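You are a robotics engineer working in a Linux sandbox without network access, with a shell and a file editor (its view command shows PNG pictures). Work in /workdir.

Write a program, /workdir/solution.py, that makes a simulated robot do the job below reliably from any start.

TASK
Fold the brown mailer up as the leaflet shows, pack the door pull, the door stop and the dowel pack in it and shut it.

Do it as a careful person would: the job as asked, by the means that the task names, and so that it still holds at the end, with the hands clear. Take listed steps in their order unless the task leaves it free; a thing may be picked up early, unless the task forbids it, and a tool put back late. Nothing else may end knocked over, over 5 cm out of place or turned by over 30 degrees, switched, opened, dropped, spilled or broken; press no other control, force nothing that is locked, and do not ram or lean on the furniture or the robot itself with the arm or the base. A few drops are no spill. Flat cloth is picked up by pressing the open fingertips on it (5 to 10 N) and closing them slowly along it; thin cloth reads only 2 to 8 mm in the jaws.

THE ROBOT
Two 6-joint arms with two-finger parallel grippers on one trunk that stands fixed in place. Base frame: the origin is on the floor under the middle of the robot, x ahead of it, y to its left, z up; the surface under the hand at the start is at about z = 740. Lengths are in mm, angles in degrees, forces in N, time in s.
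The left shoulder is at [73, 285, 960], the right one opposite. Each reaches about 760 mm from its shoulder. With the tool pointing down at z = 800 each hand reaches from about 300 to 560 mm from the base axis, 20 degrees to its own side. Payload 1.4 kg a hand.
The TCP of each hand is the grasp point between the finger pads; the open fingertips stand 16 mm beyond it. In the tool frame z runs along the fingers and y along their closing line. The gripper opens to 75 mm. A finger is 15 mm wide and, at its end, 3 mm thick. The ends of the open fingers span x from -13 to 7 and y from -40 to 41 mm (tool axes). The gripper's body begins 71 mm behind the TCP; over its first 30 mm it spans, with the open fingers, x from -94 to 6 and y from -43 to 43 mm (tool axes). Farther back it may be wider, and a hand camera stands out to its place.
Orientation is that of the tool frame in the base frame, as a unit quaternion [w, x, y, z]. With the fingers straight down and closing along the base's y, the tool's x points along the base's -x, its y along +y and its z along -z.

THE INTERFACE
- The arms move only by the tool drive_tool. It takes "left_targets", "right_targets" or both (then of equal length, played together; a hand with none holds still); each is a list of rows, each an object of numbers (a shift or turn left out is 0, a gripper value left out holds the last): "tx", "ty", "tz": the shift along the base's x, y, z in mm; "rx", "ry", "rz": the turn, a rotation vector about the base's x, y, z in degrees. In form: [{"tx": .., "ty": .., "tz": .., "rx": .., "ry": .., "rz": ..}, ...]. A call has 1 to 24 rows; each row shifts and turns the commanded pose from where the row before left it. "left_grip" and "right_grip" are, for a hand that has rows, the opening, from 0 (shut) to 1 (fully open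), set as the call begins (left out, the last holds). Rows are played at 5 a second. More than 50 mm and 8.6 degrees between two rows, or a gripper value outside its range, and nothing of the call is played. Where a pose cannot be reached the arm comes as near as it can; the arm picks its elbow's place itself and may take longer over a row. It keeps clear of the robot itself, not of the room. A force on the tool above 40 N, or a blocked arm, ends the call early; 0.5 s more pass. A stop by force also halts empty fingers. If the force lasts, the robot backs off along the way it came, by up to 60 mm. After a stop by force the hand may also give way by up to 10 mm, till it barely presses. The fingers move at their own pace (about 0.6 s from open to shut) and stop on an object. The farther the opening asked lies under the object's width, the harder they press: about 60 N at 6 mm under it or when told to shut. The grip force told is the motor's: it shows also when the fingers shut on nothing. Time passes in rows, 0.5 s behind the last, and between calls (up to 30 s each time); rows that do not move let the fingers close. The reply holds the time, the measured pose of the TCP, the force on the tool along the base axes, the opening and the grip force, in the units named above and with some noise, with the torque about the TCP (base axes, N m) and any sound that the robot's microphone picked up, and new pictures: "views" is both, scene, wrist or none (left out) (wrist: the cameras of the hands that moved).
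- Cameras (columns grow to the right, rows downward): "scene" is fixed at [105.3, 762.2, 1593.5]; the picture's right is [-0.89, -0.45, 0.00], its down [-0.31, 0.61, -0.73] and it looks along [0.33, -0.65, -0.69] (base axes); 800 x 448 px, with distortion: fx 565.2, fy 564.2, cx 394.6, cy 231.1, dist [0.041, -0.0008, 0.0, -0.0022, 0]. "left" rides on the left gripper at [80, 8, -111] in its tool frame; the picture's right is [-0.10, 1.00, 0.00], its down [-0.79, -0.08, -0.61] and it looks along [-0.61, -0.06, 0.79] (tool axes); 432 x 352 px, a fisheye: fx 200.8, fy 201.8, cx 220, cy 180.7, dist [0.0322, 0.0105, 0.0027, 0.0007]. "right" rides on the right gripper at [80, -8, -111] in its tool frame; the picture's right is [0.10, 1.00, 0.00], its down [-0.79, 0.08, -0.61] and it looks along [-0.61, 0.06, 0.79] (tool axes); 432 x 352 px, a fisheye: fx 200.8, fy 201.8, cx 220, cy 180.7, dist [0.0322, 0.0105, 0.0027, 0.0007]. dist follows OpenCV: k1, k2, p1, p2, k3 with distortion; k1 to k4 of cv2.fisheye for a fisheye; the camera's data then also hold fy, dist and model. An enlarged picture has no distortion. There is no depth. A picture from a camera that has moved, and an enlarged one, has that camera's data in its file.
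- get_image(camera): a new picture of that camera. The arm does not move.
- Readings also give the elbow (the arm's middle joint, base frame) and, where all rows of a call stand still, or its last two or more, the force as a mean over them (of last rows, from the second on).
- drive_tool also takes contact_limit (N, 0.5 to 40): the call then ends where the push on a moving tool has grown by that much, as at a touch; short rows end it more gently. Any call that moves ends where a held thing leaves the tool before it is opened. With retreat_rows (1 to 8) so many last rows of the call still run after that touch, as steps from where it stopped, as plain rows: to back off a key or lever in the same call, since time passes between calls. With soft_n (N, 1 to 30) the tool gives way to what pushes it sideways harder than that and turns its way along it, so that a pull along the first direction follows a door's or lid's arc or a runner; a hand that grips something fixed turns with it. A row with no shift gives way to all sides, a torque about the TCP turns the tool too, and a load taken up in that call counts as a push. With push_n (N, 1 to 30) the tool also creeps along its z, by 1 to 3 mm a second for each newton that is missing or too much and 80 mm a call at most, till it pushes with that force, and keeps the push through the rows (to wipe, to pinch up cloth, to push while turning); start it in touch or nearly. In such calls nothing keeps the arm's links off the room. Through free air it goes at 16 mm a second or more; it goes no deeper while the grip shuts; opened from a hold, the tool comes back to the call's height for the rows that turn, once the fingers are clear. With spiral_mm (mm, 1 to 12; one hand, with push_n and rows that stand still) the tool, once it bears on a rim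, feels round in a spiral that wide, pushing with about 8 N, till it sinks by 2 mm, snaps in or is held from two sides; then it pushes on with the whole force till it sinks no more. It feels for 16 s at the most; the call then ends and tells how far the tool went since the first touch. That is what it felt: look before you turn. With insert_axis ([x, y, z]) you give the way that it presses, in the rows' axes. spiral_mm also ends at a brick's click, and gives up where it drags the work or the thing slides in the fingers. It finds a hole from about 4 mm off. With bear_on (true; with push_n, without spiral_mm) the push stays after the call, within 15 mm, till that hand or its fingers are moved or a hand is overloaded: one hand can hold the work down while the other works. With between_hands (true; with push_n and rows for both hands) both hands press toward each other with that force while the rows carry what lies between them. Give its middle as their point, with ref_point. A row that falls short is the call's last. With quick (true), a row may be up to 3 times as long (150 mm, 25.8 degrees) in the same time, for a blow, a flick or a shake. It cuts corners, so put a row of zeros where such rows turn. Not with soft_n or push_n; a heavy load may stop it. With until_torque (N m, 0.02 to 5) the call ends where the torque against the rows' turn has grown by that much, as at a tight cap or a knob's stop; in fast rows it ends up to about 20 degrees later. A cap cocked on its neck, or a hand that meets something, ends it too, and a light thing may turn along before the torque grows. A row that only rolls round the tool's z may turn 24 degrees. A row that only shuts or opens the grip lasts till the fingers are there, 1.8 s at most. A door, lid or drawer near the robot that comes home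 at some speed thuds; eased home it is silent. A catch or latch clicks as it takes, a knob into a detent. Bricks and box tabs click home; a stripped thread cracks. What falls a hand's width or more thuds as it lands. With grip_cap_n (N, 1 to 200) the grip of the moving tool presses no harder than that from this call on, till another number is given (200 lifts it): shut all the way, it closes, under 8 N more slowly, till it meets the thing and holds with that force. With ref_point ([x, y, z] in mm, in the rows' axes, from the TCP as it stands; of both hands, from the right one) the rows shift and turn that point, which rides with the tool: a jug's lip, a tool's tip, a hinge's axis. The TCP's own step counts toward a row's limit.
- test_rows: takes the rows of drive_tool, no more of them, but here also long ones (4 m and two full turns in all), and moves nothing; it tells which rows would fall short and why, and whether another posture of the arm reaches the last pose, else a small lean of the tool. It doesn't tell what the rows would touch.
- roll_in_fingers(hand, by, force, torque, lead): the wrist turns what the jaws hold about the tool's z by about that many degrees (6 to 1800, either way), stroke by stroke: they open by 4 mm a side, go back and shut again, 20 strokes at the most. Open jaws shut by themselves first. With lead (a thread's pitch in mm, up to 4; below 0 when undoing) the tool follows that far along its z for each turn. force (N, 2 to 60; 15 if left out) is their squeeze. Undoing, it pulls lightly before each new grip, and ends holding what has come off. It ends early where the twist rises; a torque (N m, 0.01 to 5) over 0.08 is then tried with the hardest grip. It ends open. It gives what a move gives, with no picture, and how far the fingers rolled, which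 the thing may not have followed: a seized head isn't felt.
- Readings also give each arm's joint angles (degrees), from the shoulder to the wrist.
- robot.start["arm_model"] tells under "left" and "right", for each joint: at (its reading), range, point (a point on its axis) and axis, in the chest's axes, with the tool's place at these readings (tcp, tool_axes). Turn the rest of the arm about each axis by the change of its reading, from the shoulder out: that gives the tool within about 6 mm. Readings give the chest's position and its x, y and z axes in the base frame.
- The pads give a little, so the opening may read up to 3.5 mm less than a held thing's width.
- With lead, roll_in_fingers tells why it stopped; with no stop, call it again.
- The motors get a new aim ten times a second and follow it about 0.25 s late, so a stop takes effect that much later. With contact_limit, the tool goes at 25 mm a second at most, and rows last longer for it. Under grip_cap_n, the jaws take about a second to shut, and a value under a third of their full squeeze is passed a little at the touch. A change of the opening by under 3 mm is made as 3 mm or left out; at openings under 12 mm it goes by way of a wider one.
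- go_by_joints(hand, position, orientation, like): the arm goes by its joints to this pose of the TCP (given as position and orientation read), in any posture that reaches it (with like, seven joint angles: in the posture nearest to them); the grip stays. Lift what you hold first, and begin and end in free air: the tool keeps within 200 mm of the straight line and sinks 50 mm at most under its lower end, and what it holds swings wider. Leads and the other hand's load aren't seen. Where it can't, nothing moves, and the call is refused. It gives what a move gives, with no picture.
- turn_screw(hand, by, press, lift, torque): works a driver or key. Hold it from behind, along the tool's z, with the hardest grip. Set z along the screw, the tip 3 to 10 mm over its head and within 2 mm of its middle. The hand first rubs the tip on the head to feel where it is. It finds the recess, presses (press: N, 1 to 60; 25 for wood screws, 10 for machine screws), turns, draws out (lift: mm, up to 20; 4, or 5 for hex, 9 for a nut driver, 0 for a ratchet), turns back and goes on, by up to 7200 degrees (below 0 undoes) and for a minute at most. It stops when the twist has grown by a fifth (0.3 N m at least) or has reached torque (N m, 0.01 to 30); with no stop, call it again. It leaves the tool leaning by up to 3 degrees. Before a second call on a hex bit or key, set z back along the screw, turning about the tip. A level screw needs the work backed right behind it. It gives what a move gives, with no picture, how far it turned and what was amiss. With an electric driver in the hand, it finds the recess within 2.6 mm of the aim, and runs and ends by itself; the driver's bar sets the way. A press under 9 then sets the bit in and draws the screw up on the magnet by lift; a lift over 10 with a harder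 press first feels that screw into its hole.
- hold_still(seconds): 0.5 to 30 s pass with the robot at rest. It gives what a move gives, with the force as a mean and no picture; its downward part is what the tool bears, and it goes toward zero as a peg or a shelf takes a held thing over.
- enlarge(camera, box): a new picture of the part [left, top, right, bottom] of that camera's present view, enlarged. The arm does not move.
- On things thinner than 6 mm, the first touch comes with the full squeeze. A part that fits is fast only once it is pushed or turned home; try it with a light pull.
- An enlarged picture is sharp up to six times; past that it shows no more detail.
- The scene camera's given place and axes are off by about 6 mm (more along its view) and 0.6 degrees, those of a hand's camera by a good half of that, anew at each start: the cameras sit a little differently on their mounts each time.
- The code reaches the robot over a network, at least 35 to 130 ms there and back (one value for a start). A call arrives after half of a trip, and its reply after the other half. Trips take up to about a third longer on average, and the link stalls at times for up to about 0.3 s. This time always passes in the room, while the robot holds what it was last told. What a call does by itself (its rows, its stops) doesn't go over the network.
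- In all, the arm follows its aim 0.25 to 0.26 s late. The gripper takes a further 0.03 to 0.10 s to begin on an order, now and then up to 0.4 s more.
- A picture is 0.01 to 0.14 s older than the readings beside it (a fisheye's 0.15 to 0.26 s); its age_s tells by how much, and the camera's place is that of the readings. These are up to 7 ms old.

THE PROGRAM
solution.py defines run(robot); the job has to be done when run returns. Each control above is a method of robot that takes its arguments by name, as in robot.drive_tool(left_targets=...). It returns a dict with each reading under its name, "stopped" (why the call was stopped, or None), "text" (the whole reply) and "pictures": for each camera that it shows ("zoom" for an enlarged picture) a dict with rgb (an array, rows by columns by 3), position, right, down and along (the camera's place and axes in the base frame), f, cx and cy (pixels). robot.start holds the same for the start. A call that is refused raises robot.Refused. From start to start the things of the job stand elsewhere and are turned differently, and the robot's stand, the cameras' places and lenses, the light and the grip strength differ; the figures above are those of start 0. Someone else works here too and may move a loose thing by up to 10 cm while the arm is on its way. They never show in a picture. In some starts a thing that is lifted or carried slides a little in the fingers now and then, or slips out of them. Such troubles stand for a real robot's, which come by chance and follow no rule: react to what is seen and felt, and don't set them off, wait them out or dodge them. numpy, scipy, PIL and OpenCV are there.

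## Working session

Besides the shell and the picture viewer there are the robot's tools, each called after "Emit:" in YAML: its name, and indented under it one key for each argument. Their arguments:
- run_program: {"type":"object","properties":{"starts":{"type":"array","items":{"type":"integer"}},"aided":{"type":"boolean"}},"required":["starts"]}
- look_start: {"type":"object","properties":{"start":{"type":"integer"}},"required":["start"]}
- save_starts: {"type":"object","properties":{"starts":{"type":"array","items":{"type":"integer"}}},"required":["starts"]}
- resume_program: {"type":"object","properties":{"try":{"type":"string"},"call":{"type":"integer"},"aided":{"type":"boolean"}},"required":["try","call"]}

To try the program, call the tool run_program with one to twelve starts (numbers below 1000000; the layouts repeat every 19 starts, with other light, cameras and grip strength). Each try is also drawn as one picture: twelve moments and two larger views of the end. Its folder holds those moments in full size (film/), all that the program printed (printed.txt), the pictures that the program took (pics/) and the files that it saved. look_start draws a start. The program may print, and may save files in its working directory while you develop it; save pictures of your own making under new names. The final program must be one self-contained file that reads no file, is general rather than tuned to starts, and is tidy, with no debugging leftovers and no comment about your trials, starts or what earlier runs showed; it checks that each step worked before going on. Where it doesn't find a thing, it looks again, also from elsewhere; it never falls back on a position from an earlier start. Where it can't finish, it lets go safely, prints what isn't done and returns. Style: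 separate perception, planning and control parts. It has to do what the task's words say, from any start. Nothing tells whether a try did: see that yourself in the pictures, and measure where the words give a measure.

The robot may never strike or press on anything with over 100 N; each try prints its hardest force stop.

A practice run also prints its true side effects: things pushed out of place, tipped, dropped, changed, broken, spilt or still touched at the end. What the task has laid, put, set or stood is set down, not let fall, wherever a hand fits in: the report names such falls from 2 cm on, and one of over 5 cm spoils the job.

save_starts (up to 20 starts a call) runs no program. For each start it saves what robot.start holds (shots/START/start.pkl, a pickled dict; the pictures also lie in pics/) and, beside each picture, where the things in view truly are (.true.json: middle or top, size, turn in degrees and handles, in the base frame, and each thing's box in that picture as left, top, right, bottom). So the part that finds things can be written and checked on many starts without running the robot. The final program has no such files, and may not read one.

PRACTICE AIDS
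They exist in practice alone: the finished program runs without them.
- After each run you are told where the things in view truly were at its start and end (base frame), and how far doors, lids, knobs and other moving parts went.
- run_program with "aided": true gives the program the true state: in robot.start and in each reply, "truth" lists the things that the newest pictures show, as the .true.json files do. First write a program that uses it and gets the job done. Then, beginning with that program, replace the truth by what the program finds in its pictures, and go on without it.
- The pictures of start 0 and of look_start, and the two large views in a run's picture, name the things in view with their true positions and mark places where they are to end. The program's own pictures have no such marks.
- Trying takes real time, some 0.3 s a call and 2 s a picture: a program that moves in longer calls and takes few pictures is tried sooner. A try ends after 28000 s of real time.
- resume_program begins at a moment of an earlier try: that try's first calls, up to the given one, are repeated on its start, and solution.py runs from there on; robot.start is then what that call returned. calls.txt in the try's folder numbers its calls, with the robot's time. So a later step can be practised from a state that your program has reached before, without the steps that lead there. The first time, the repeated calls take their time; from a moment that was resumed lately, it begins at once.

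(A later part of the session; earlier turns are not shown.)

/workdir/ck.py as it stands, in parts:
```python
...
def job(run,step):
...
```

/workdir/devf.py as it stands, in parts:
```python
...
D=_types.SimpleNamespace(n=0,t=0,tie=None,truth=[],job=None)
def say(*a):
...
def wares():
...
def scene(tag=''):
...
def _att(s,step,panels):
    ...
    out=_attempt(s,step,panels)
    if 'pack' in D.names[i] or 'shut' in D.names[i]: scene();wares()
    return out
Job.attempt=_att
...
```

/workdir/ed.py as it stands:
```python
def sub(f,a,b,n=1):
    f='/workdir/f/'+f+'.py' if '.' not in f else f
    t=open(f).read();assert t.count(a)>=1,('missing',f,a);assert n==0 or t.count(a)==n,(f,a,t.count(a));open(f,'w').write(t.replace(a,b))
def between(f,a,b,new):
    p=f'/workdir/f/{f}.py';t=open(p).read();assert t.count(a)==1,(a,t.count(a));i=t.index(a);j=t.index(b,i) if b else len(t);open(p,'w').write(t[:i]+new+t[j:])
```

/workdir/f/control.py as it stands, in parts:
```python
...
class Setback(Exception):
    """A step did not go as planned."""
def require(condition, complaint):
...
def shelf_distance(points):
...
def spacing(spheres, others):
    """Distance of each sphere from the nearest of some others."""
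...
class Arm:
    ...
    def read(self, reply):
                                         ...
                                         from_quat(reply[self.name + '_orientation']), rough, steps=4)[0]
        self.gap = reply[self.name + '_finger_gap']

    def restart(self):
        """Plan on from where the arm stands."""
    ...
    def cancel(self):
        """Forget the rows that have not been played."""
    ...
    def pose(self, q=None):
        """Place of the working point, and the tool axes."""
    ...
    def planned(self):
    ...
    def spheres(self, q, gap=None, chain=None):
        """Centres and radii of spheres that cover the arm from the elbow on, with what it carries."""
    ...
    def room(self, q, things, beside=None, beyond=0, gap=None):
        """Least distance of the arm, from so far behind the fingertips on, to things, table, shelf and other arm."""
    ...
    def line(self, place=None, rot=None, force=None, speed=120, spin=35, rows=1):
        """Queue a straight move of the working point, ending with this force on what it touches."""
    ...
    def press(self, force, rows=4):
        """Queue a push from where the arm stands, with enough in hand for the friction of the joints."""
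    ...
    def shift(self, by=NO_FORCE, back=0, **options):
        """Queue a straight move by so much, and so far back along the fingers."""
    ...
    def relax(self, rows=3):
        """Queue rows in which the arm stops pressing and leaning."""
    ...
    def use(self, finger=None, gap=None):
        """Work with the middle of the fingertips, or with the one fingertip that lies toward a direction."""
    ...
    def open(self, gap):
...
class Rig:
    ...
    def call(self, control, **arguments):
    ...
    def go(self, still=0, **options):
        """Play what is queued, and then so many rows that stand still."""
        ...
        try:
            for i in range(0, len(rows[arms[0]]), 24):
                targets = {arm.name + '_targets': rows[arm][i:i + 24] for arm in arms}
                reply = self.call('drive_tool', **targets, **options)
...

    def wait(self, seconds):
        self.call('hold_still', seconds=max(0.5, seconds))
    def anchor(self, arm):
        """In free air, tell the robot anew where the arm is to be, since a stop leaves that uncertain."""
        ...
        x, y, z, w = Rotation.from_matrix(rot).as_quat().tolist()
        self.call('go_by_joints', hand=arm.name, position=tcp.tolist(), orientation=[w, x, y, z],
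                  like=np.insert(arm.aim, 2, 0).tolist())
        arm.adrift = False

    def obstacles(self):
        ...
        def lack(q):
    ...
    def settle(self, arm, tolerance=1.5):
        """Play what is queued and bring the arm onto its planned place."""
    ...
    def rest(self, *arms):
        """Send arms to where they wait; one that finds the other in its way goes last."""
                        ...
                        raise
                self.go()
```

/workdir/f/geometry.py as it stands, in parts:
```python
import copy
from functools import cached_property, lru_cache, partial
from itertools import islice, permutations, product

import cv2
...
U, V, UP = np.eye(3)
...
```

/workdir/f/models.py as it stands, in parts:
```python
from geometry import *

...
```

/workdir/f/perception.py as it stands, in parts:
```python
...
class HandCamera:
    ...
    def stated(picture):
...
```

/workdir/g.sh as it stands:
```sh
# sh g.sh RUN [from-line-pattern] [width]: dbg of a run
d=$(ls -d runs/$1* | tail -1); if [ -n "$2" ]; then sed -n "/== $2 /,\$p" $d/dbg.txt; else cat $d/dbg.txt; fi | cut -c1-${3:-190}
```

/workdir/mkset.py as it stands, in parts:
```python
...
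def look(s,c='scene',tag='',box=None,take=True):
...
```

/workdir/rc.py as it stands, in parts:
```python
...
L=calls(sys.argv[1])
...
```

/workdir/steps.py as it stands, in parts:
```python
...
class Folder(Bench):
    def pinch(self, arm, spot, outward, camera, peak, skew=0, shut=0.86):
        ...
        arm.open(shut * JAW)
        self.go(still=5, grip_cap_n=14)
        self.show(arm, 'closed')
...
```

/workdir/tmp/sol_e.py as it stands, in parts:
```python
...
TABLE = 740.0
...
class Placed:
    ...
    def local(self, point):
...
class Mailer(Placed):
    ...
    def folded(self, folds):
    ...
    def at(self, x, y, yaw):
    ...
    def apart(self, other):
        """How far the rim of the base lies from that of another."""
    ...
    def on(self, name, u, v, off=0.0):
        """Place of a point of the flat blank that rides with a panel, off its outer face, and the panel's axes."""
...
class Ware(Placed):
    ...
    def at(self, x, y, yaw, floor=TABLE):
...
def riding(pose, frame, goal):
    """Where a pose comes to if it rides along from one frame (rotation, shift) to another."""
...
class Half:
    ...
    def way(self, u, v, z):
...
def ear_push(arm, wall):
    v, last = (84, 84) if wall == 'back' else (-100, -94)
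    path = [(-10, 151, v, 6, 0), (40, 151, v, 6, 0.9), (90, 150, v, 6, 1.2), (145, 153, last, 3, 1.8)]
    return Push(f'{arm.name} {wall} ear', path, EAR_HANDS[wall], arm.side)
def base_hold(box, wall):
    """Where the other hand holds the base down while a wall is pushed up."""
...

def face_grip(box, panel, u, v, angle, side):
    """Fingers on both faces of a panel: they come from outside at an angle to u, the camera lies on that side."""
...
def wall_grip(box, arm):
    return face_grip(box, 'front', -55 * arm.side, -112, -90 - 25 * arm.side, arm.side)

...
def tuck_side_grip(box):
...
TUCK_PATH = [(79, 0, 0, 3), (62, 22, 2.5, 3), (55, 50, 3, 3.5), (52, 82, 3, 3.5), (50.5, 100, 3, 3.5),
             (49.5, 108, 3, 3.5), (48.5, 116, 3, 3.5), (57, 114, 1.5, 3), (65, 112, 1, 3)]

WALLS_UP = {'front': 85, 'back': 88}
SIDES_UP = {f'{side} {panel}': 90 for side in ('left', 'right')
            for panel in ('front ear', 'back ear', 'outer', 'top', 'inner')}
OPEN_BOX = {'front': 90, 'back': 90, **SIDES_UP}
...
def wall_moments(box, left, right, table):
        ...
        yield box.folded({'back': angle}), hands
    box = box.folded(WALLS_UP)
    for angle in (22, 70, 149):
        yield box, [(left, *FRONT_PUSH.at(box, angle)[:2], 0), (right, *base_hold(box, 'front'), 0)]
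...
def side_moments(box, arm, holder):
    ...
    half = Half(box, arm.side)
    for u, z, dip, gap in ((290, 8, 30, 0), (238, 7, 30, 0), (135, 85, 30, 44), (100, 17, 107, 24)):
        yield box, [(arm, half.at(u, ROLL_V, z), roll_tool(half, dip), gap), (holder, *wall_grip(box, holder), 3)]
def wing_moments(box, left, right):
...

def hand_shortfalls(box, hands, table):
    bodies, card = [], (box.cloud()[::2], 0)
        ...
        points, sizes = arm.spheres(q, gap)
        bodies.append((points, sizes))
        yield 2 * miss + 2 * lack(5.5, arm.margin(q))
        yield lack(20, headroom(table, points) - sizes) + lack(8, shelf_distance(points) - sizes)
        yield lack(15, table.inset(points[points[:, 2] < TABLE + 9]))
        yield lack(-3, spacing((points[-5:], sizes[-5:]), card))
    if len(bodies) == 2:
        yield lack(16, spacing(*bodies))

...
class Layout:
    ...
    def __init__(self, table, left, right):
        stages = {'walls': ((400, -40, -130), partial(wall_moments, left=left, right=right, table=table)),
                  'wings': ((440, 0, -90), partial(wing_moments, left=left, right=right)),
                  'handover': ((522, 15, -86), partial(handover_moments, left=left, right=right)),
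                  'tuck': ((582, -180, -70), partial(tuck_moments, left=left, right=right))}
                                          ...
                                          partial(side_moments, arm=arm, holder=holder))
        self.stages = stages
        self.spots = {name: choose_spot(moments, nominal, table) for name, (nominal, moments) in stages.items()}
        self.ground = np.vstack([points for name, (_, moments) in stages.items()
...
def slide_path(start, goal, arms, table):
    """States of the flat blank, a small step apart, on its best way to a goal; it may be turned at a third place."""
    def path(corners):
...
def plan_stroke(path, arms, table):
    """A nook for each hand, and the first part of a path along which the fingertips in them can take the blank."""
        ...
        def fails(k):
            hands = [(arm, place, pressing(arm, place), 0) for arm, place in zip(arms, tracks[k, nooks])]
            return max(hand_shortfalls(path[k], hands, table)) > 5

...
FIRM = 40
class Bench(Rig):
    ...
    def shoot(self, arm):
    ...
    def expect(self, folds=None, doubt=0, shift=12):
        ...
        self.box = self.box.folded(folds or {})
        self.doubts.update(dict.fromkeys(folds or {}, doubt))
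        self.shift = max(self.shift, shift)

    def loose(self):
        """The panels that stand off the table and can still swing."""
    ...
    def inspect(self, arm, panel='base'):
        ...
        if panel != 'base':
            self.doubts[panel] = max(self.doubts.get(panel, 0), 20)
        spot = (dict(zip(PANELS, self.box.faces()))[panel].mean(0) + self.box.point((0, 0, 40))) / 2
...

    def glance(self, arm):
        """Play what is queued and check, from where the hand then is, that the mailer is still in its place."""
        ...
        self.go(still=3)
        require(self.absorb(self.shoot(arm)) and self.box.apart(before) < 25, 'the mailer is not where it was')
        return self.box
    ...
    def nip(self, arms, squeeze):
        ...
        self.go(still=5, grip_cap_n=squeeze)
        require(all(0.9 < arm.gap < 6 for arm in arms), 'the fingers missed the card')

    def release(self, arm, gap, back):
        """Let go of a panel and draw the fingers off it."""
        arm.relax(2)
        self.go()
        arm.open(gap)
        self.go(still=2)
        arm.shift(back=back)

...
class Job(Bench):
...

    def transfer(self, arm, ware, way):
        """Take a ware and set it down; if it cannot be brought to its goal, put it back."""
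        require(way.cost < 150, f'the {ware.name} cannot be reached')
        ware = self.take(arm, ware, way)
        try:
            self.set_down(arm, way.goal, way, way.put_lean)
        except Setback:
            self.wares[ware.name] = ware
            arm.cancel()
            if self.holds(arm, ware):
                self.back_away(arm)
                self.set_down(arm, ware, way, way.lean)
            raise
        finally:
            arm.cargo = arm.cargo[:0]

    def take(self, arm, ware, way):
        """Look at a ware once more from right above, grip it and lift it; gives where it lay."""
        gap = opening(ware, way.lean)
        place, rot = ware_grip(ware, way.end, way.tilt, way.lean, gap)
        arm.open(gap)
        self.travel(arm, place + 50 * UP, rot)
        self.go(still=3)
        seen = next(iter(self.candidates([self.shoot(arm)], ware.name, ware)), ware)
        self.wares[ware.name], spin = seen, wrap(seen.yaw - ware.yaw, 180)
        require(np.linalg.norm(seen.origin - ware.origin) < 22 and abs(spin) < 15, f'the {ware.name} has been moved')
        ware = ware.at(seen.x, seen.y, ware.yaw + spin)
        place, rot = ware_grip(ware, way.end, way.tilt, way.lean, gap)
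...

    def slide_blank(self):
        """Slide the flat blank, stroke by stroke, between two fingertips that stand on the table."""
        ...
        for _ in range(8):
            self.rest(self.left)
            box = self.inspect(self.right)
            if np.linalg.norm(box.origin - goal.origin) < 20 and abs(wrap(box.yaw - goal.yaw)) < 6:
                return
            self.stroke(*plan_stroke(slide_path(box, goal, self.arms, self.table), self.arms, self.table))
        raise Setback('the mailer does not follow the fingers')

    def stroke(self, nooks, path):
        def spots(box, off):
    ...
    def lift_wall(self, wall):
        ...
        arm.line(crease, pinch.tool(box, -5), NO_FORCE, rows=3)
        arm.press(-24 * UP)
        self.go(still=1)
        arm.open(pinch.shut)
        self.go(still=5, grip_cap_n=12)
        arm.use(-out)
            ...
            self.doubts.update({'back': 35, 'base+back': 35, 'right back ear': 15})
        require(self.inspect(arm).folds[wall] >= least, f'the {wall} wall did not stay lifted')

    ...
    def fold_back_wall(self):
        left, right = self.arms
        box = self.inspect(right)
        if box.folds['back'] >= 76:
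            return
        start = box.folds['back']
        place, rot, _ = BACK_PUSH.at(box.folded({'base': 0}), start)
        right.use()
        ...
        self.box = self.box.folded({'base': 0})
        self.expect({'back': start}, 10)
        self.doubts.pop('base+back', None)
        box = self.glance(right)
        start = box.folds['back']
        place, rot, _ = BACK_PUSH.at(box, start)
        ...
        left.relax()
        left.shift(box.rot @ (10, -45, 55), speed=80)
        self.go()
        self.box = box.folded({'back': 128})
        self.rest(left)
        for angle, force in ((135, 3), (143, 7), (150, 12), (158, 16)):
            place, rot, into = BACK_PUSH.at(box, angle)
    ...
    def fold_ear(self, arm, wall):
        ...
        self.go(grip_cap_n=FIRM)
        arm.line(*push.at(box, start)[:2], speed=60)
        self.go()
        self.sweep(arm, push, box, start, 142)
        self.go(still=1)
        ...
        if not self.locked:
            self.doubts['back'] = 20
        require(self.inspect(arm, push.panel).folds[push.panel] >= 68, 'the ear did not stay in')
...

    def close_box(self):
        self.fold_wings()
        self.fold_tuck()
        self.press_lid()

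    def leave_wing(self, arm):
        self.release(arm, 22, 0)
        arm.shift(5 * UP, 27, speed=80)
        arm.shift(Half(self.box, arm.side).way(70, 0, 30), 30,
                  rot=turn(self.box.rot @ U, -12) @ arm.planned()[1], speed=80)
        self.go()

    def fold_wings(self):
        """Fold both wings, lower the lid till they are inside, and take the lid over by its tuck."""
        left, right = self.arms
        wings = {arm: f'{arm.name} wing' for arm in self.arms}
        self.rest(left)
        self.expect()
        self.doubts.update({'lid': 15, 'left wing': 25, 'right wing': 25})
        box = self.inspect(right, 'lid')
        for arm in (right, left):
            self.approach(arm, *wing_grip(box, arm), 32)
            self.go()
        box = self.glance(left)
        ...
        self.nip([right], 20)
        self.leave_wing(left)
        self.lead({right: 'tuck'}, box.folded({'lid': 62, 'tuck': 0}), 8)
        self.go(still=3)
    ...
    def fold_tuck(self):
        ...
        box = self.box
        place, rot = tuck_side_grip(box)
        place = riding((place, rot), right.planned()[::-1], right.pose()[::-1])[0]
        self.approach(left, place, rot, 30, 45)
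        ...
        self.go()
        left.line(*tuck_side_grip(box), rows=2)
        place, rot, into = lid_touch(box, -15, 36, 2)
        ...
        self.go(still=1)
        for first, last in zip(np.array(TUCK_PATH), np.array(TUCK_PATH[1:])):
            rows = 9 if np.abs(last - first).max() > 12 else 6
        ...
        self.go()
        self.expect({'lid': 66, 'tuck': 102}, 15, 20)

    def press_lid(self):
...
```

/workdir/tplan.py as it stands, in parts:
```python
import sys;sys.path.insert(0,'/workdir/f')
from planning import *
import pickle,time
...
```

```bash
cd /workdir; python3 - <<'E'
from tp import calls
import re,glob
for run in ('088_start35','088_start28','088_start21','087_start0','088_start19','052','053','042','040','038'):
    try:L=calls(run)
    except Exception: continue
    t0=0;k0=0
    for n,(name,k,r) in L.items():
        if isinstance(r,str) or 't' not in r:continue
        if 'short' in r['text'] and k0<3:
            k0+=1;print(run,n,max(len(v) for v in k.values() if isinstance(v,list)),'rows dt %.1f'%(r['t']-t0),r['stopped'],[l[l.find('can:')+4:][:130] for l in r['text'].split('\n') if 'short' in l])
        t0=r['t']
E
sh g.sh 088_start35 5 | grep -v '   true ' | cut -c1-150 | head -30
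```

```text
088_start35 96 8 rows dt 2.3 None [' row 8 (row 8: the arm would meet the other arm; short by 17.0 mm and 0.0 degrees)']
088_start35 98 5 rows dt 1.3 None [' row 3 (row 3: the arm would meet the other arm; short by 14.0 mm and 0.0 degrees)']
088_start35 113 8 rows dt 2.0 None [' row 7 (row 7: the arm would meet the other arm; short by 18.0 mm and 0.0 degrees)']
088_start28 106 24 rows dt 5.1 None [" row 22 (row 22: the arm would meet the robot's body; short by 9.0 mm and 3.0 degrees)"]
088_start28 120 12 rows dt 1.7 None [" row 4 (row 4: the arm would meet the robot's body; short by 12.0 mm and 1.0 degrees)"]
088_start28 135 12 rows dt 1.7 None [" row 4 (row 4: the arm would meet the robot's body; short by 12.0 mm and 0.0 degrees)"]
088_start21 135 12 rows dt 1.8 None [" row 4 (row 4: the arm would meet the robot's body; short by 7.0 mm and 0.0 degrees)"]
088_start21 149 12 rows dt 1.9 None [" row 4 (row 4: the arm would meet the robot's body; short by 7.0 mm and 0.0 degrees)"]
088_start21 164 12 rows dt 1.9 None [" row 4 (row 4: the arm would meet the robot's body; short by 7.0 mm and 0.0 degrees)"]
087_start0 252 12 rows dt 3.4 None [" row 5 (row 5: the arm would meet the robot's body; short by 9.0 mm and 0.0 degrees)"]
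088_start19 415 24 rows dt 4.6 None [' row 20 (row 20: the arm would meet the other arm; short by 5.0 mm and 2.0 degrees)']
088_start19 450 24 rows dt 4.6 None [' row 20 (row 20: the arm would meet the other arm; short by 6.0 mm and 3.0 degrees)']
088_start19 485 24 rows dt 4.6 None [' row 20 (row 20: the arm would meet the other arm; short by 6.0 mm and 3.0 degrees)']
052 109 24 rows dt 5.6 None [" row 22 (row 22: the arm would meet the robot's body; short by 4.0 mm and 1.0 degrees)"]
053 115 7 rows dt 1.2 None [" row 3 (row 3: the arm would meet the robot's body; short by 7.0 mm and 0.0 degrees)"]
042 107 7 rows dt 1.3 None [" row 3 (row 3: the arm would meet the robot's body; short by 6.0 mm and 0.0 degrees)"]
040 121 23 rows dt 21.4 None [" row 17 (row 17: the arm would meet the robot's body; short by 4.0 mm and 1.0 degrees)"]
038 70 24 rows dt 5.5 None [" row 24 (row 24: the arm would meet the robot's body; short by 25.0 mm and 5.0 degrees)"]
[84] == 5 slide the mailer into reach  t=182 cpu=22
[87] see q 0.98 497 -79 152 d [2.1 0.9] -0.2 
[91] see q 0.97 500 -81 153 d [-0.5  1.1] -0.1 
[96] STOP None ['left hand out of reach, approached as far as the arm can: row 8 (row 8: the arm would meet the other arm; short by 17.0 mm and 0.0 de
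[96] SETBACK a move was cut short ['slide_blank:2194', 'stroke:2221', 'go:1204']
[96]  l tip [174.9 -70.   74.6] err [0. 0. 0.] [0. 0. 0.] gap 0.0
[96]  r tip [-132.7  138.3   92.6] err [0. 0. 0.] [0. 0. 0.] gap 0.0
[97]  TRUE 518 -88 -177.3 tilt 0 
[98] STOP None ['left hand out of reach, approached as far as the arm can: row 3 (row 3: the arm would meet the other arm; short by 14.0 mm and 0.0 de
[105] see q 0.06 0.99 518 -88 -178 d [0.  0.1] -0.5 
[109] see q 0.98 520 -88 -178 d [-2.5  0.5] -0.5 
[113] STOP None ['left hand out of reach, approached as far as the arm can: row 7 (row 7: the arm would meet the other arm; short by 18.0 mm and 0.0 d
[113] SETBACK a move was cut short ['slide_blank:2194', 'stroke:2221', 'go:1204']
[113]  l tip [175.3 -64.4  66.3] err [0. 0. 0.] [0. 0. 0.] gap 0.0
[113]  r tip [-132.1  141.2   70.3] err [0. 0. 0.] [0. 0. 0.] gap 0.0
[114]  TRUE 518 -84 -176.3 tilt 0 
[115] STOP None ['left hand out of reach, approached as far as the arm can: row 3 (row 3: the arm would meet the other arm; short by 14.0 mm and 0.0 d
[122] see q 0.07 0.99 516 -85 -176 d [1.7 0.7] -0.1 
[126] see q 0.98 520 -84 -176 d [-1.9  0.8] 0.1 
[130] STOP None ['left hand out of reach, approached as far as the arm can: row 6 (row 6: the arm would meet the other arm; short by 4.0 mm and 0.0 de
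[130] SETBACK a move was cut short ['slide_blank:2194', 'stroke:2221', 'go:1204']
[130]  l tip [173.7 -64.9  61.8] err [0. 0. 0.] [0. 0. 0.] gap 0.0
[130]  r tip [-129.2  139.9   38.6] err [0. 0. 0.] [0. 0. 0.] gap 0.0
[131]  TRUE 518 -83 -176.3 tilt 0 
[132] STOP None ['left hand out of reach, approached as far as the arm can: row 3 (row 3: the arm would meet the other arm; short by 20.0 mm and 1.0 d
[139] see q 0.06 0.98 516 -83 -176 d [2.2 0.5] 0.4 
[139] SETBACK the mailer cannot be slid to where it is to be folded ['slide_blank:2194', 'plan_stroke:1652']
[139]  l tip [ 222.4 -565.   234.2] err [-3.1  5.9 14.2] [-0.9  1.3  0.3] gap 0.0
[139]  r tip [ 57.1  57.4 194.6] err [ 0.6 -2.3 -0.2] [-0.5  0.   0. ] gap 0.0
[140]  TRUE 518 -83 -176.3 tilt 0 
```

```bash
cd /workdir; python3 rc.py 088_start35 92 96 left right | cut -c1-150; python3 - <<'E'
from ck import *
j=job('088_start35',5);L=calls('088_start35')
for n in (95,96):
    for a in j.arms:a.read(L[n][2])
    A,B=[a.spheres(a.reading,0,a.stated) for a in j.arms];s=spacing(A,B);i=s.argmin();print(s.min(),i,A[0][i],spacing(B,A).argmin(),j.left.reading,j.right.reading)
E
cat tplan3.py
```

```text
92 drive t=202.4 l[12] [361.5  86.4 755.1] F[-0.4  0.4  7.2] gap 0.0 g4.5 r[12] [ 549.4 -264.2  756.4] F[-0.6  0.   9.7] gap 0.0 g29.7
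93 drive t=203.7 l[4] [363.   81.4 755.7] F[-5.   5.4  5.9] gap 0.0 g5.0 r[4] [ 545.2 -254.6  757.4] F[ 5.1 -4.3  3.4] gap 0.0 g29.1
94 drive t=209.2 l[24] [359.  -79.9 756.8] F[-1.2  2.5  2.4] gap 0.0 g5.3 r[24] [ 639.9 -242.8  756. ] F[-16.5  -7.1  20.5] gap 0.0 g29.4
95 drive t=211.6 l[9] [ 347.8 -132.5  756.2] F[-2.5  4.6  4.2] gap 0.0 g4.6 r[9] [ 681.2 -189.5  756.3] F[-10.8  -6.4  12.2] gap 0.0 g29.6
96 drive t=213.9 l[8] [ 335.8 -122.8  825.9] F[ 0.4  1.  -1.9] gap 0.0 g4.4 r[8] [ 697.4 -172.8  841.3] F[-0.3 -0.6 -1.3] gap 0.0 g29.3
38.10850525827368 81 [ 371.7 -156.7  956.4] 73 [55.7 54.4 78.2 21.9 88.1  0.8] [ 9.8 69.7 54.  14.8 88.6 -1.2]
20.674774722754435 81 [ 363.3 -155.3 1024.4] 72 [56.3 46.5 75.2 35.3 88.7  1.4] [10.7 65.7 44.  25.3 87.4 -1.4]
from tplan import *
for s in map(int,sys.argv[1:]):
    T,b,W=M[s];P=Layout.__new__(Layout);goal=choose_spot(partial(wall_moments,left=L,right=R,table=T),np.array((400,-40,-130)),T);txt=[];cur=b;t=time.time()
    try:
        while cur.apart(goal)>3 and len(txt)<9:
            h,p=plan_stroke(slide_path(cur,goal,(L,R),T),(L,R),T);txt.append(f'{len(p)}:'+''.join('abcdABCD'[k] for k in h));cur=p[-1]
    except Setback as e:txt.append(f'FAIL at {cur.x:.0f} {cur.y:.0f} {cur.yaw:.0f}')
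    print(s,f'{b.x:.0f} {b.y:.0f} {b.yaw:.0f} -> {goal.x:.0f} {goal.y:.0f} {goal.yaw:.0f} edge {T.low[0]:.0f}',len(slide_path(b,goal,(L,R),T)),*txt,round(time.time()-t,1))
```

```bash
cd /workdir; python3 - <<'E'
from ed import *
head=open('f/geometry.py').read()[:900];print(head)
between('control','''        try:
            for i in range(0, len(rows[arms[0]]), 24):''','    def wait(self','''        try:
            self.play(rows, options)
        except Setback:
            for arm in arms:
                arm.restart()
                arm.adrift = True
            raise
        for arm in arms:
            if arm.adrift and not arm.force.any() and arm.room(arm.wanted, cKDTree(self.obstacles())) > 6:
                self.anchor(arm)

    def play(self, rows, options):
        """Send rows, call by call; where the robot holds a row back a little, go on behind it."""
        held_back = 0
        while any(rows.values()):
            reply = self.call('drive_tool', **{arm.name + '_targets': rows[arm][:24] for arm in rows}, **options)
            shorts = re.findall(r'(left|right) hand out of reach.*?row (\\d+).*?short by ([\\d.]+)', reply['text'])
            held_back += sum(float(by) for _, _, by in shorts)
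            require(not reply['stopped'] and held_back < 30, 'a move was cut short')
            for name, _, _ in shorts:
                getattr(self, name).adrift = True
            done = min((int(row) for _, row, _ in shorts), default=24)
            rows = {arm: rest[done:] for arm, rest in rows.items()}

''')
sub('control','''        self.call('go_by_joints', hand=arm.name, position=tcp.tolist(), orientation=[w, x, y, z],
                  like=np.insert(arm.aim, 2, 0).tolist())
        arm.adrift = False
''','''        with suppress(Setback):
            self.call('go_by_joints', hand=arm.name, position=tcp.tolist(), orientation=[w, x, y, z],
                      like=np.insert(arm.aim, 2, 0).tolist())
            arm.adrift = False
''')
sub('geometry','import copy\n','import copy\nimport re\nfrom contextlib import suppress\n')
sub('bench','''        self.go()
        if arm.adrift:
            self.anchor(arm)
''','''        self.go()
''')
sub('planning','''def hand_shortfalls(box, hands, table):''','''def hand_shortfalls(box, hands, table, spare=0):
    """The robot keeps clear of itself by its own reckoning, so that is judged by the arms as they are stated."""''')
sub('planning','''        bodies.append((points, sizes))
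''','''        bodies.append(arm.spheres(q, gap, arm.stated))
''')
sub('planning','lack(8, shelf_distance(points) - sizes)','lack(18 + spare, shelf_distance(bodies[-1][0]) - sizes)')
sub('planning','lack(-3, spacing((points[-5:]','lack(-8, spacing((points[-5:]')
sub('planning','yield lack(16, spacing(*bodies))','yield lack(12 + 2 * spare, spacing(*bodies))')
sub('planning','max(hand_shortfalls(path[k], hands, table)) > 5','max(hand_shortfalls(path[k], hands, table, spare=15)) > 5')
sub('planning','-112, -90 - 25 * arm.side','-112, -90 - 38 * arm.side')
sub('planning','(135, 85, 30, 44), (100, 17, 107, 24)):','(135, 85, 30, 44), (76, 30, 102, 44)):')
sub('planning','''        self.stages = stages
''','''        stages['right side'] = (stages['right side'][0], lambda box: [*side_moments(box, right, left),
                                                                      *wing_moments(box, left, right)])
''')
sub('planning','''                  'wings': ((440, 0, -90), partial(wing_moments, left=left, right=right)),
''','')
sub('planning','''    box = box.folded(WALLS_UP)
    for angle in (22, 70, 149):''','''    place, rot = base_hold(box, 'back')
    yield box, [(left, place + box.rot @ RETREAT[1], rot, 0)]
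    box = box.folded(WALLS_UP)
    for angle in (22, 70, 149):''')
sub('planning','''def face_grip(''','''RETREAT = np.array([(0, -45, 50), (-150, -90, 50), (-240, -60, 70)])


def face_grip(''')
sub('planning','[(-10, 151, v, 6, 0), (40, 151, v, 6, 0.9)','[(-10, 142, v, 6, 0), (40, 149, v, 6, 0.9)')
sub('job','''        left.shift(box.rot @ (10, -45, 55), speed=80)
        self.go()
        self.box = box.folded({'back': 128})
        self.rest(left)
        for angle, force in ((135, 3), (143, 7), (150, 12), (158, 16)):''','''        for shift in RETREAT:
            left.line(base_hold(box, 'back')[0] + box.rot @ shift)
        self.go()
        for angle, force in ((135, 3), (143, 7), (149, 12), (154, 16)):''')
sub('job','''        self.rest(self.left)
        box = self.inspect(arm)
        if box.folds[wall] >= least:
            return
''','''        self.slide_blank(50)
        box = self.inspect(arm, wall)
        if box.folds[wall] >= least:
            return
''')
sub('job','arm.press(-24 * UP)','arm.press(-21 * UP)')
sub('job','grip_cap_n=12)','grip_cap_n=14)')
sub('job','''        require(self.inspect(arm).folds[wall] >= least''','''        require(self.inspect(arm, wall).folds[wall] >= least''')
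between('job','    def slide_blank','    def stroke(','''    def slide_blank(self, tolerance=24):
        """Slide the blank to its spot, stroke by stroke, between two fingertips that stand on the table."""
        goal = self.layout.spots['walls']
        self.expect()
        for _ in range(8):
            self.rest(self.left)
            box = self.inspect(self.right)
            if box.apart(goal) < tolerance:
                return
            self.stroke(*plan_stroke(slide_path(box, goal, self.arms, self.table), self.arms, self.table))
        raise Setback('the mailer does not follow the fingers')

''')
sub('job','''        box = self.inspect(right)
        if box.folds['back'] >= 76:
            return
        start = box.folds['back']
''','''        if self.inspect(right).folds['back'] >= 76:
            return
        for wall, least in (('front', 10), ('back', 8)):
            if self.box.folds[wall] < least:
                self.lift_wall(wall)
        self.slide_blank(70)
        box = self.box
        start = box.folds['back']
''')
sub('job','''        box = self.glance(right)
        start = box.folds['back']''','''        box = self.glance(right, 45)
        start = box.folds['back']''')
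sub('job','''self.expect({'back': start}, 10)''','''self.expect({'back': start}, 10, 25)''')
sub('bench','def glance(self, arm):','def glance(self, arm, tolerance=25):')
sub('bench','''        require(self.absorb(self.shoot(arm)) and self.box.apart(before) < 25, 'the mailer is not where it was')''','''        require(self.absorb(self.shoot(arm)) and self.box.apart(before) < tolerance, 'the mailer is not where it was')''')
sub('job','''        arm.line(*push.at(box, start)[:2], speed=60)
        self.go()
''','''        arm.line(*push.at(box, start)[:2], speed=60)
        self.settle(arm, 4)
''')
E
sed -n '/^def search_mailer/,/^class TableMap/p' f/perception.py; cat tplan.py
```

```text
import copy
from functools import cached_property, lru_cache, partial
from itertools import islice, permutations, product

import cv2
import numpy as np
from scipy.ndimage import (binary_fill_holes, distance_transform_edt, gaussian_filter, label, map_coordinates,
                           minimum_filter1d)
from scipy.optimize import least_squares
from scipy.spatial import cKDTree
from scipy.spatial.transform import Rotation, Slerp

TABLE = 740.0
FINGERTIP = 16.0
JAW = 75.0
U, V, UP = np.eye(3)


def unit(v):
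    v = np.asarray(v, float)
    return v / np.linalg.norm(v)


def cos(a):
    return np.cos(np.radians(a))


def sin(a):
    return np.sin(np.radians(a))


def heading(v):
    return np.degrees(np.arctan2(v[1], v[0]))


def wrap(a, period=360):
    return (a + period / 2) % period - period / 2


def turn(axis, angle):
    """Rotation matrix for an angle about a unit axis."""
    x
def search_mailer(guess, view, reach=130):
    """Rough pose of a mailer that has been moved: where its shape covers most card and its surroundings least."""
    chance = np.random.default_rng(0)
    body = guess.local(chance.permutation(guess.cloud())[:200])
    ring = guess.local(chance.permutation(guess.carried(RIM_PANEL, RIM_POINT + 18 * RIM_OUT))[:500])
    shifts = table_grid((-reach, reach + 1), (-reach, reach + 1), 10, 0).reshape(-1, 1, 3)
    best = None
    for spin in range(-32, 33, 4):
        box = guess.at(guess.x, guess.y, guess.yaw + spin)
        around = box.point(ring)[np.isinf(box.cast(view.place, box.point(ring))[0])]
        covered, surrounded = (view.sample(view.card, view.project(points + shifts)).mean(1)
                               for points in (box.point(body), around))
        score = covered - surrounded
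        if best is None or score.max() > best[0]:
            best = score.max(), box.at(*(box.origin + shifts[score.argmax(), 0])[:2], box.yaw)
    return best[1]


def fit_mailer(guess, views, doubts, shift):
    """The best fit to the newest view: near the guess and with the older views if that is good, else farther off."""
    view, flat = views[-1], guess.cloud()[:, 2].max() < TABLE + 40
    fit = MailerFit(guess, views, doubts, shift)
    for search in (lambda: search_mailer(guess, view), lambda: fit.box,
                   lambda: search_blank(view).folded(guess.folds) if flat else guess):
        if fit.quality < 0.82:
            other = MailerFit(search(), [view], doubts, 25)
            fit = other if other.support > fit.support + 15 else fit
    return fit


class TableMap:
import sys;sys.path.insert(0,'/workdir/f')
from planning import *
import pickle,time
np.set_printoptions(precision=1,suppress=True,linewidth=200)
st=pickle.load(open('/workdir/shots/13/start.pkl','rb'));L,R=Arm('left',st),Arm('right',st)
M=pickle.load(open('/workdir/tmp/maps.pkl','rb'))
if __name__=='__main__':
  for s in map(int,sys.argv[1:]):
    T,b,W=M[s];t=time.time();P=Layout(T,L,R);print('==',s,round(time.time()-t,1))
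    for n,(nom,m) in P.stages.items():
        b=P.spots[n];sf=np.array(list(shortfalls(m(b),T)));d=np.array([b.x,b.y,b.yaw])-nom
        if d.any() or sf.sum()>0:print('  ',n,d,round(sf.sum(),1),{int(i):round(float(sf[i]),1) for i in np.flatnonzero(sf>.5)})
```

```bash
cd /workdir; python3 - <<'E'
from ed import *
sub('job','''        goal = self.layout.spots['walls']
        self.expect()
''','''        goal = self.layout.spots['walls']
''')
sub('perception','reach=130','reach=170');sub('perception','range(-32, 33, 4)','range(-40, 41, 4)')
sub('control','''        self.gap = reply[self.name + '_finger_gap']
''','''        self.gap = reply[self.name + '_finger_gap']
        self.gripping = self.gap > 0.9 and reply[self.name + '_gripper_force'] > 2
''')
sub('bench','''        arm.relax(2)
        if 0.9 < arm.gap < 30 and not len(arm.cargo):
            self.release(arm, arm.gap + 20, 0)
        arm.use()
''','''        arm.relax(2)
        if arm.gripping and not len(arm.cargo):
            self.release(arm, arm.gap + 20, 0)
        arm.use()
''')
sub('bench','''    def loose(self):''','''    def doubt(self, doubts):
        """Allow for so many degrees, at least, in these folds at the next look."""
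        self.doubts.update({name: max(doubt, self.doubts.get(name, 0)) for name, doubt in doubts.items()})

    def loose(self):''')
sub('bench','''            self.doubts[panel] = max(self.doubts.get(panel, 0), 20)''','''            self.doubt({panel: 20})''')
sub('job','self.doubts.update(','self.doubt(',0)
sub('job',"self.doubts['back'] = 20","self.doubt({'back': 20})")
between('job','    def transfer(','    def take(','''    def transfer(self, arm, ware, way):
        """Take a ware and set it down; if it cannot be brought to its goal, put it back."""
        require(way.cost < 150, f'the {ware.name} cannot be reached')
        ware = self.take(arm, ware, way)
        try:
            self.set_down(arm, way.goal, way, way.put_lean)
        except Setback:
            self.wares[ware.name] = ware
            arm.cancel()
            if self.holds(arm, ware):
                self.put_back(arm, ware, way)
            raise
        finally:
            arm.cargo = arm.cargo[:0]

    def put_back(self, arm, ware, way):
        """Return a ware to where it lay, or else lower it till it rests on whatever is below."""
        try:
            self.back_away(arm)
            self.set_down(arm, ware, way, way.lean)
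        except Setback:
            arm.cancel()
            if self.holds(arm, ware):
                arm.shift((TABLE + 10 - arm.planned()[0][2]) * UP, speed=30)
                self.go(still=2)

''')
between('job','    def close_box(','    def leave_wing','''    def close_box(self):
        self.rest(self.left)
        self.expect()
        self.doubt({'left wing': 25, 'right wing': 25})
        folds = self.inspect(self.right, 'lid').folds
        if folds['lid'] < 48:
            self.fold_wings()
        if folds['tuck'] < 25:
            self.carry_by_tuck()
        if not tuck_inside(self.box):
            self.fold_tuck()
        self.press_lid()

''')
between('job','    def fold_wings(','        for arm in (right, left):\n            self.approach(arm, *wing_grip','''    def fold_wings(self):
        """Fold both wings and lower the lid till they are inside; the left hand keeps hold of its wing."""
        left, right = self.arms
        box, wings = self.box, {arm: f'{arm.name} wing' for arm in self.arms}
''')
sub('job','''        self.doubt({'lid': 10, 'tuck': 20})
        self.approach(right''','''        self.doubt({'lid': 10, 'tuck': 20})

    def carry_by_tuck(self):
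        """Take the lid by the end of its tuck, and turn the box so that the left hand can get at the tuck's side."""
        left, right = self.arms
        self.approach(right''')
sub('job','''        self.leave_wing(left)
''','''        if left.gripping:
            self.leave_wing(left)
''')
between('job','''        place, rot = tuck_side_grip(box)
        place = riding''','        left.line(*tuck_side_grip(box), rows=2)','''        if not right.gripping:
            self.rest(right)
        self.approach(left, *tuck_side_grip(box), 30, 45)
        if right.gripping:
            place = riding(tuck_side_grip(box), right.planned()[::-1], right.pose()[::-1])[0]
        else:
            box = self.glance(left)
            place = tuck_side_grip(box)[0]
        left.line(place - 45 * left.planned()[1][:, 2])
        self.settle(left)
        left.line(place, speed=50)
        self.go(still=2)
        self.nip([left], FIRM)
        if right.gripping:
            self.release(right, 22, 36)
            self.go()
''')
sub('job','''        for first, last in zip(np.array(TUCK_PATH), np.array(TUCK_PATH[1:])):''','''        path = tuck_path(box)
        for first, last in zip(path, path[1:]):''')
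sub('job',"self.expect({'lid': 66, 'tuck': 102}, 15, 20)","self.expect({'lid': 66, 'tuck': 102}, 25, 20)")
sub('job','''        box = self.inspect(right, 'lid')
        start = box.folds['lid']
''','''        box = self.inspect(right, 'lid')
        require(tuck_inside(box), 'the tuck did not go in')
        start = box.folds['lid']
''')
sub('planning','''WALLS_UP = ''','''

def tuck_path(box):
    """Rows of (lid, tuck, pull, hold) from how the two stand now till the tuck is behind the front wall."""
    lid, tuck = box.folds['lid'], box.folds['tuck']
    return np.array([(lid, tuck, 0, 3), *(key for key in TUCK_PATH if key[1] > min(tuck, 85) + 10)])


def tuck_inside(box):
    _, v, z = box.local(box.on('tuck', 0, 328)[0])
    return v > -72 and z < 80


WALLS_UP = ''')
sub('planning','''(65, 112, 1, 3)]



def''','''(65, 112, 1, 3)]


def''')
sub('bench','require(all(0.9 < arm.gap < 6 for arm in arms)','require(all(0.9 < arm.gap < 6 for arm in arms)')
sub('devf.py',"    if 'pack' in D.names[i] or 'shut' in D.names[i]: scene();wares()","    if 'pack' in D.names[i] or 'shut' in D.names[i]: scene();wares()\n    say('done',*[f'{a.name[0]}drift' for a in s.arms if a.adrift]) if any(a.adrift for a in s.arms) else 0")
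E
python3 mk.py; python3 tplan3.py 0 2 3 5 9 10 11 13 14 15 16 18
```

```text
0 300 -107 -83 -> 400 -55 -130 edge 177 20 20:Cc 0.3
2 375 -39 21 -> 385 -85 -130 edge 141 83 18:cA 52:Ca 10:Ab 1.7
3 299 -106 -115 -> 385 -70 -130 edge 165 8 8:Ac 0.3
5 360 -149 -98 -> 400 -55 -130 edge 164 14 14:Ab 0.3
9 400 47 26 -> 400 -55 -130 edge 175 65 8:cA 40:Ca 18:Ab 1.7
10 455 188 154 -> 430 -70 -136 edge 262 29 29:Ac 0.3
11 493 -39 128 -> 430 -70 -136 edge 273 41 19:aB 23:Ac 0.8
13 390 -44 -131 -> 400 -55 -130 edge 220 3 3:Ab 0.2
14 482 24 20 -> 400 -55 -130 edge 215 61 13:dA 46:Ba 4:Ab 1.6
15 401 -99 38 -> 400 -55 -130 edge 219 69 27:dA 43:Cc 1.3
16 500 -70 153 -> 475 -85 -142 edge 325 27 18:aD 10:Ac 0.5
18 410 152 -71 -> 430 -70 -136 edge 262 28 28:Ab 0.5
```

```bash
cd /workdir; ls; wc -l f/*.py; cat mk.py; cat g.sh
```

```text
a1.py
a2.py
a3.py
a4.py
a5.py
a6.py
b.sh
base.py
blk.py
build.py
check.py
ck.py
core.py
ctl.py
d.sh
d2.sh
dev.py
devf.py
devx.py
dry.py
dset.py
e1.py
e10.py
e11.py
e2.py
e3.py
e4.py
e5.py
e6.py
e7.py
e8.py
e9.py
e_self.py
e_self2.py
ed.py
f
f_old1
g.sh
g1.py
g10.py
g11.py
g12.py
g13.py
g14.py
g15.py
g16.py
g17.py
g18.py
g19.py
g2.py
g20.py
g21.py
g22.py
g23.py
g24.py
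g25.py
g26.py
g27.py
g28.py
g29.py
g3.py
g30.py
g31.py
g32.py
g33.py
g34.py
g35.py
g36.py
g37.py
g38.py
g4.py
g40.py
g41.py
g42.py
g5.py
g6.py
g7.py
g8.py
g9.py
geo.py
kin.py
lag.py
mk.py
mkset.py
model.py
mont.py
motion.py
motion_new.py
opt.py
opt2.py
ov.py
pics
pv.py
rc.py
runs
s17.py
shots
sight.py
solution.py
start0
steps.py
sv.py
t1.py
t2.py
t_b.py
t_e.py
t_n.py
t_p.py
t_r.py
t_r2.py
t_s.py
t_s2.py
t_s3.py
t_s4.py
t_s5.py
t_s6.py
t_s7.py
t_sl.py
t_w.py
t_w2.py
t_y.py
tab.py
tape.py
tev.py
tfit.py
tmap.py
tmp
tp.py
tplan.py
tplan2.py
tplan3.py
tsr.py
tv.py
tv2.py
tz.py
v.sh
v1.py
vis.py
wset.py
x1.py
x10.py
x11.py
x12.py
x2.py
x3.py
x4.py
x5.py
x6.py
x7.py
x8.py
x9.py
y1.py
y2.py
y3.py
y4.py
y5.py
y6.py
y7.py
y8.py
y9.py
z1.py
z2.py
   214 f/bench.py
   361 f/control.py
   136 f/geometry.py
   657 f/job.py
   205 f/models.py
   601 f/perception.py
   517 f/planning.py
  2691 total
"build: python3 mk.py [final] [RUN:STEP] [until=N] [extra.py]"
import sys,re,glob,pickle
args=sys.argv[1:]
out=''
for f in 'geometry models perception control planning bench job'.split():
    t=open(f'f/{f}.py').read()
    t=re.sub(r'^from \w+ import \*\n+','',t,flags=re.M)
    out+=t.rstrip('\n')+'\n\n\n'
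out=out.rstrip('\n')+'\n'
if 'final' not in args:
    res=None;until=99;extra=''
    for a in args:
        if ':' in a:
            r,s=a.split(':');d=glob.glob(f'/workdir/runs/{r}*')[0];res=f'{d}/ck_{int(s):02d}.pkl'
            print('resume',d.split('/')[-1],'call',pickle.load(open(res,'rb'))[0])
        elif a.startswith('until='): until=int(a[6:])
        elif a.endswith('.py'): extra+=open(a).read()
    out+=f'RESUME={res!r}\nUNTIL={until}\n'+open('devf.py').read()+extra
open('solution.py','w').write(out)
compile(out,'solution.py','exec')
# sh g.sh RUN [from-line-pattern] [width]: dbg of a run
d=$(ls -d runs/$1* | tail -1); if [ -n "$2" ]; then sed -n "/== $2 /,\$p" $d/dbg.txt; else cat $d/dbg.txt; fi | cut -c1-${3:-190}
```

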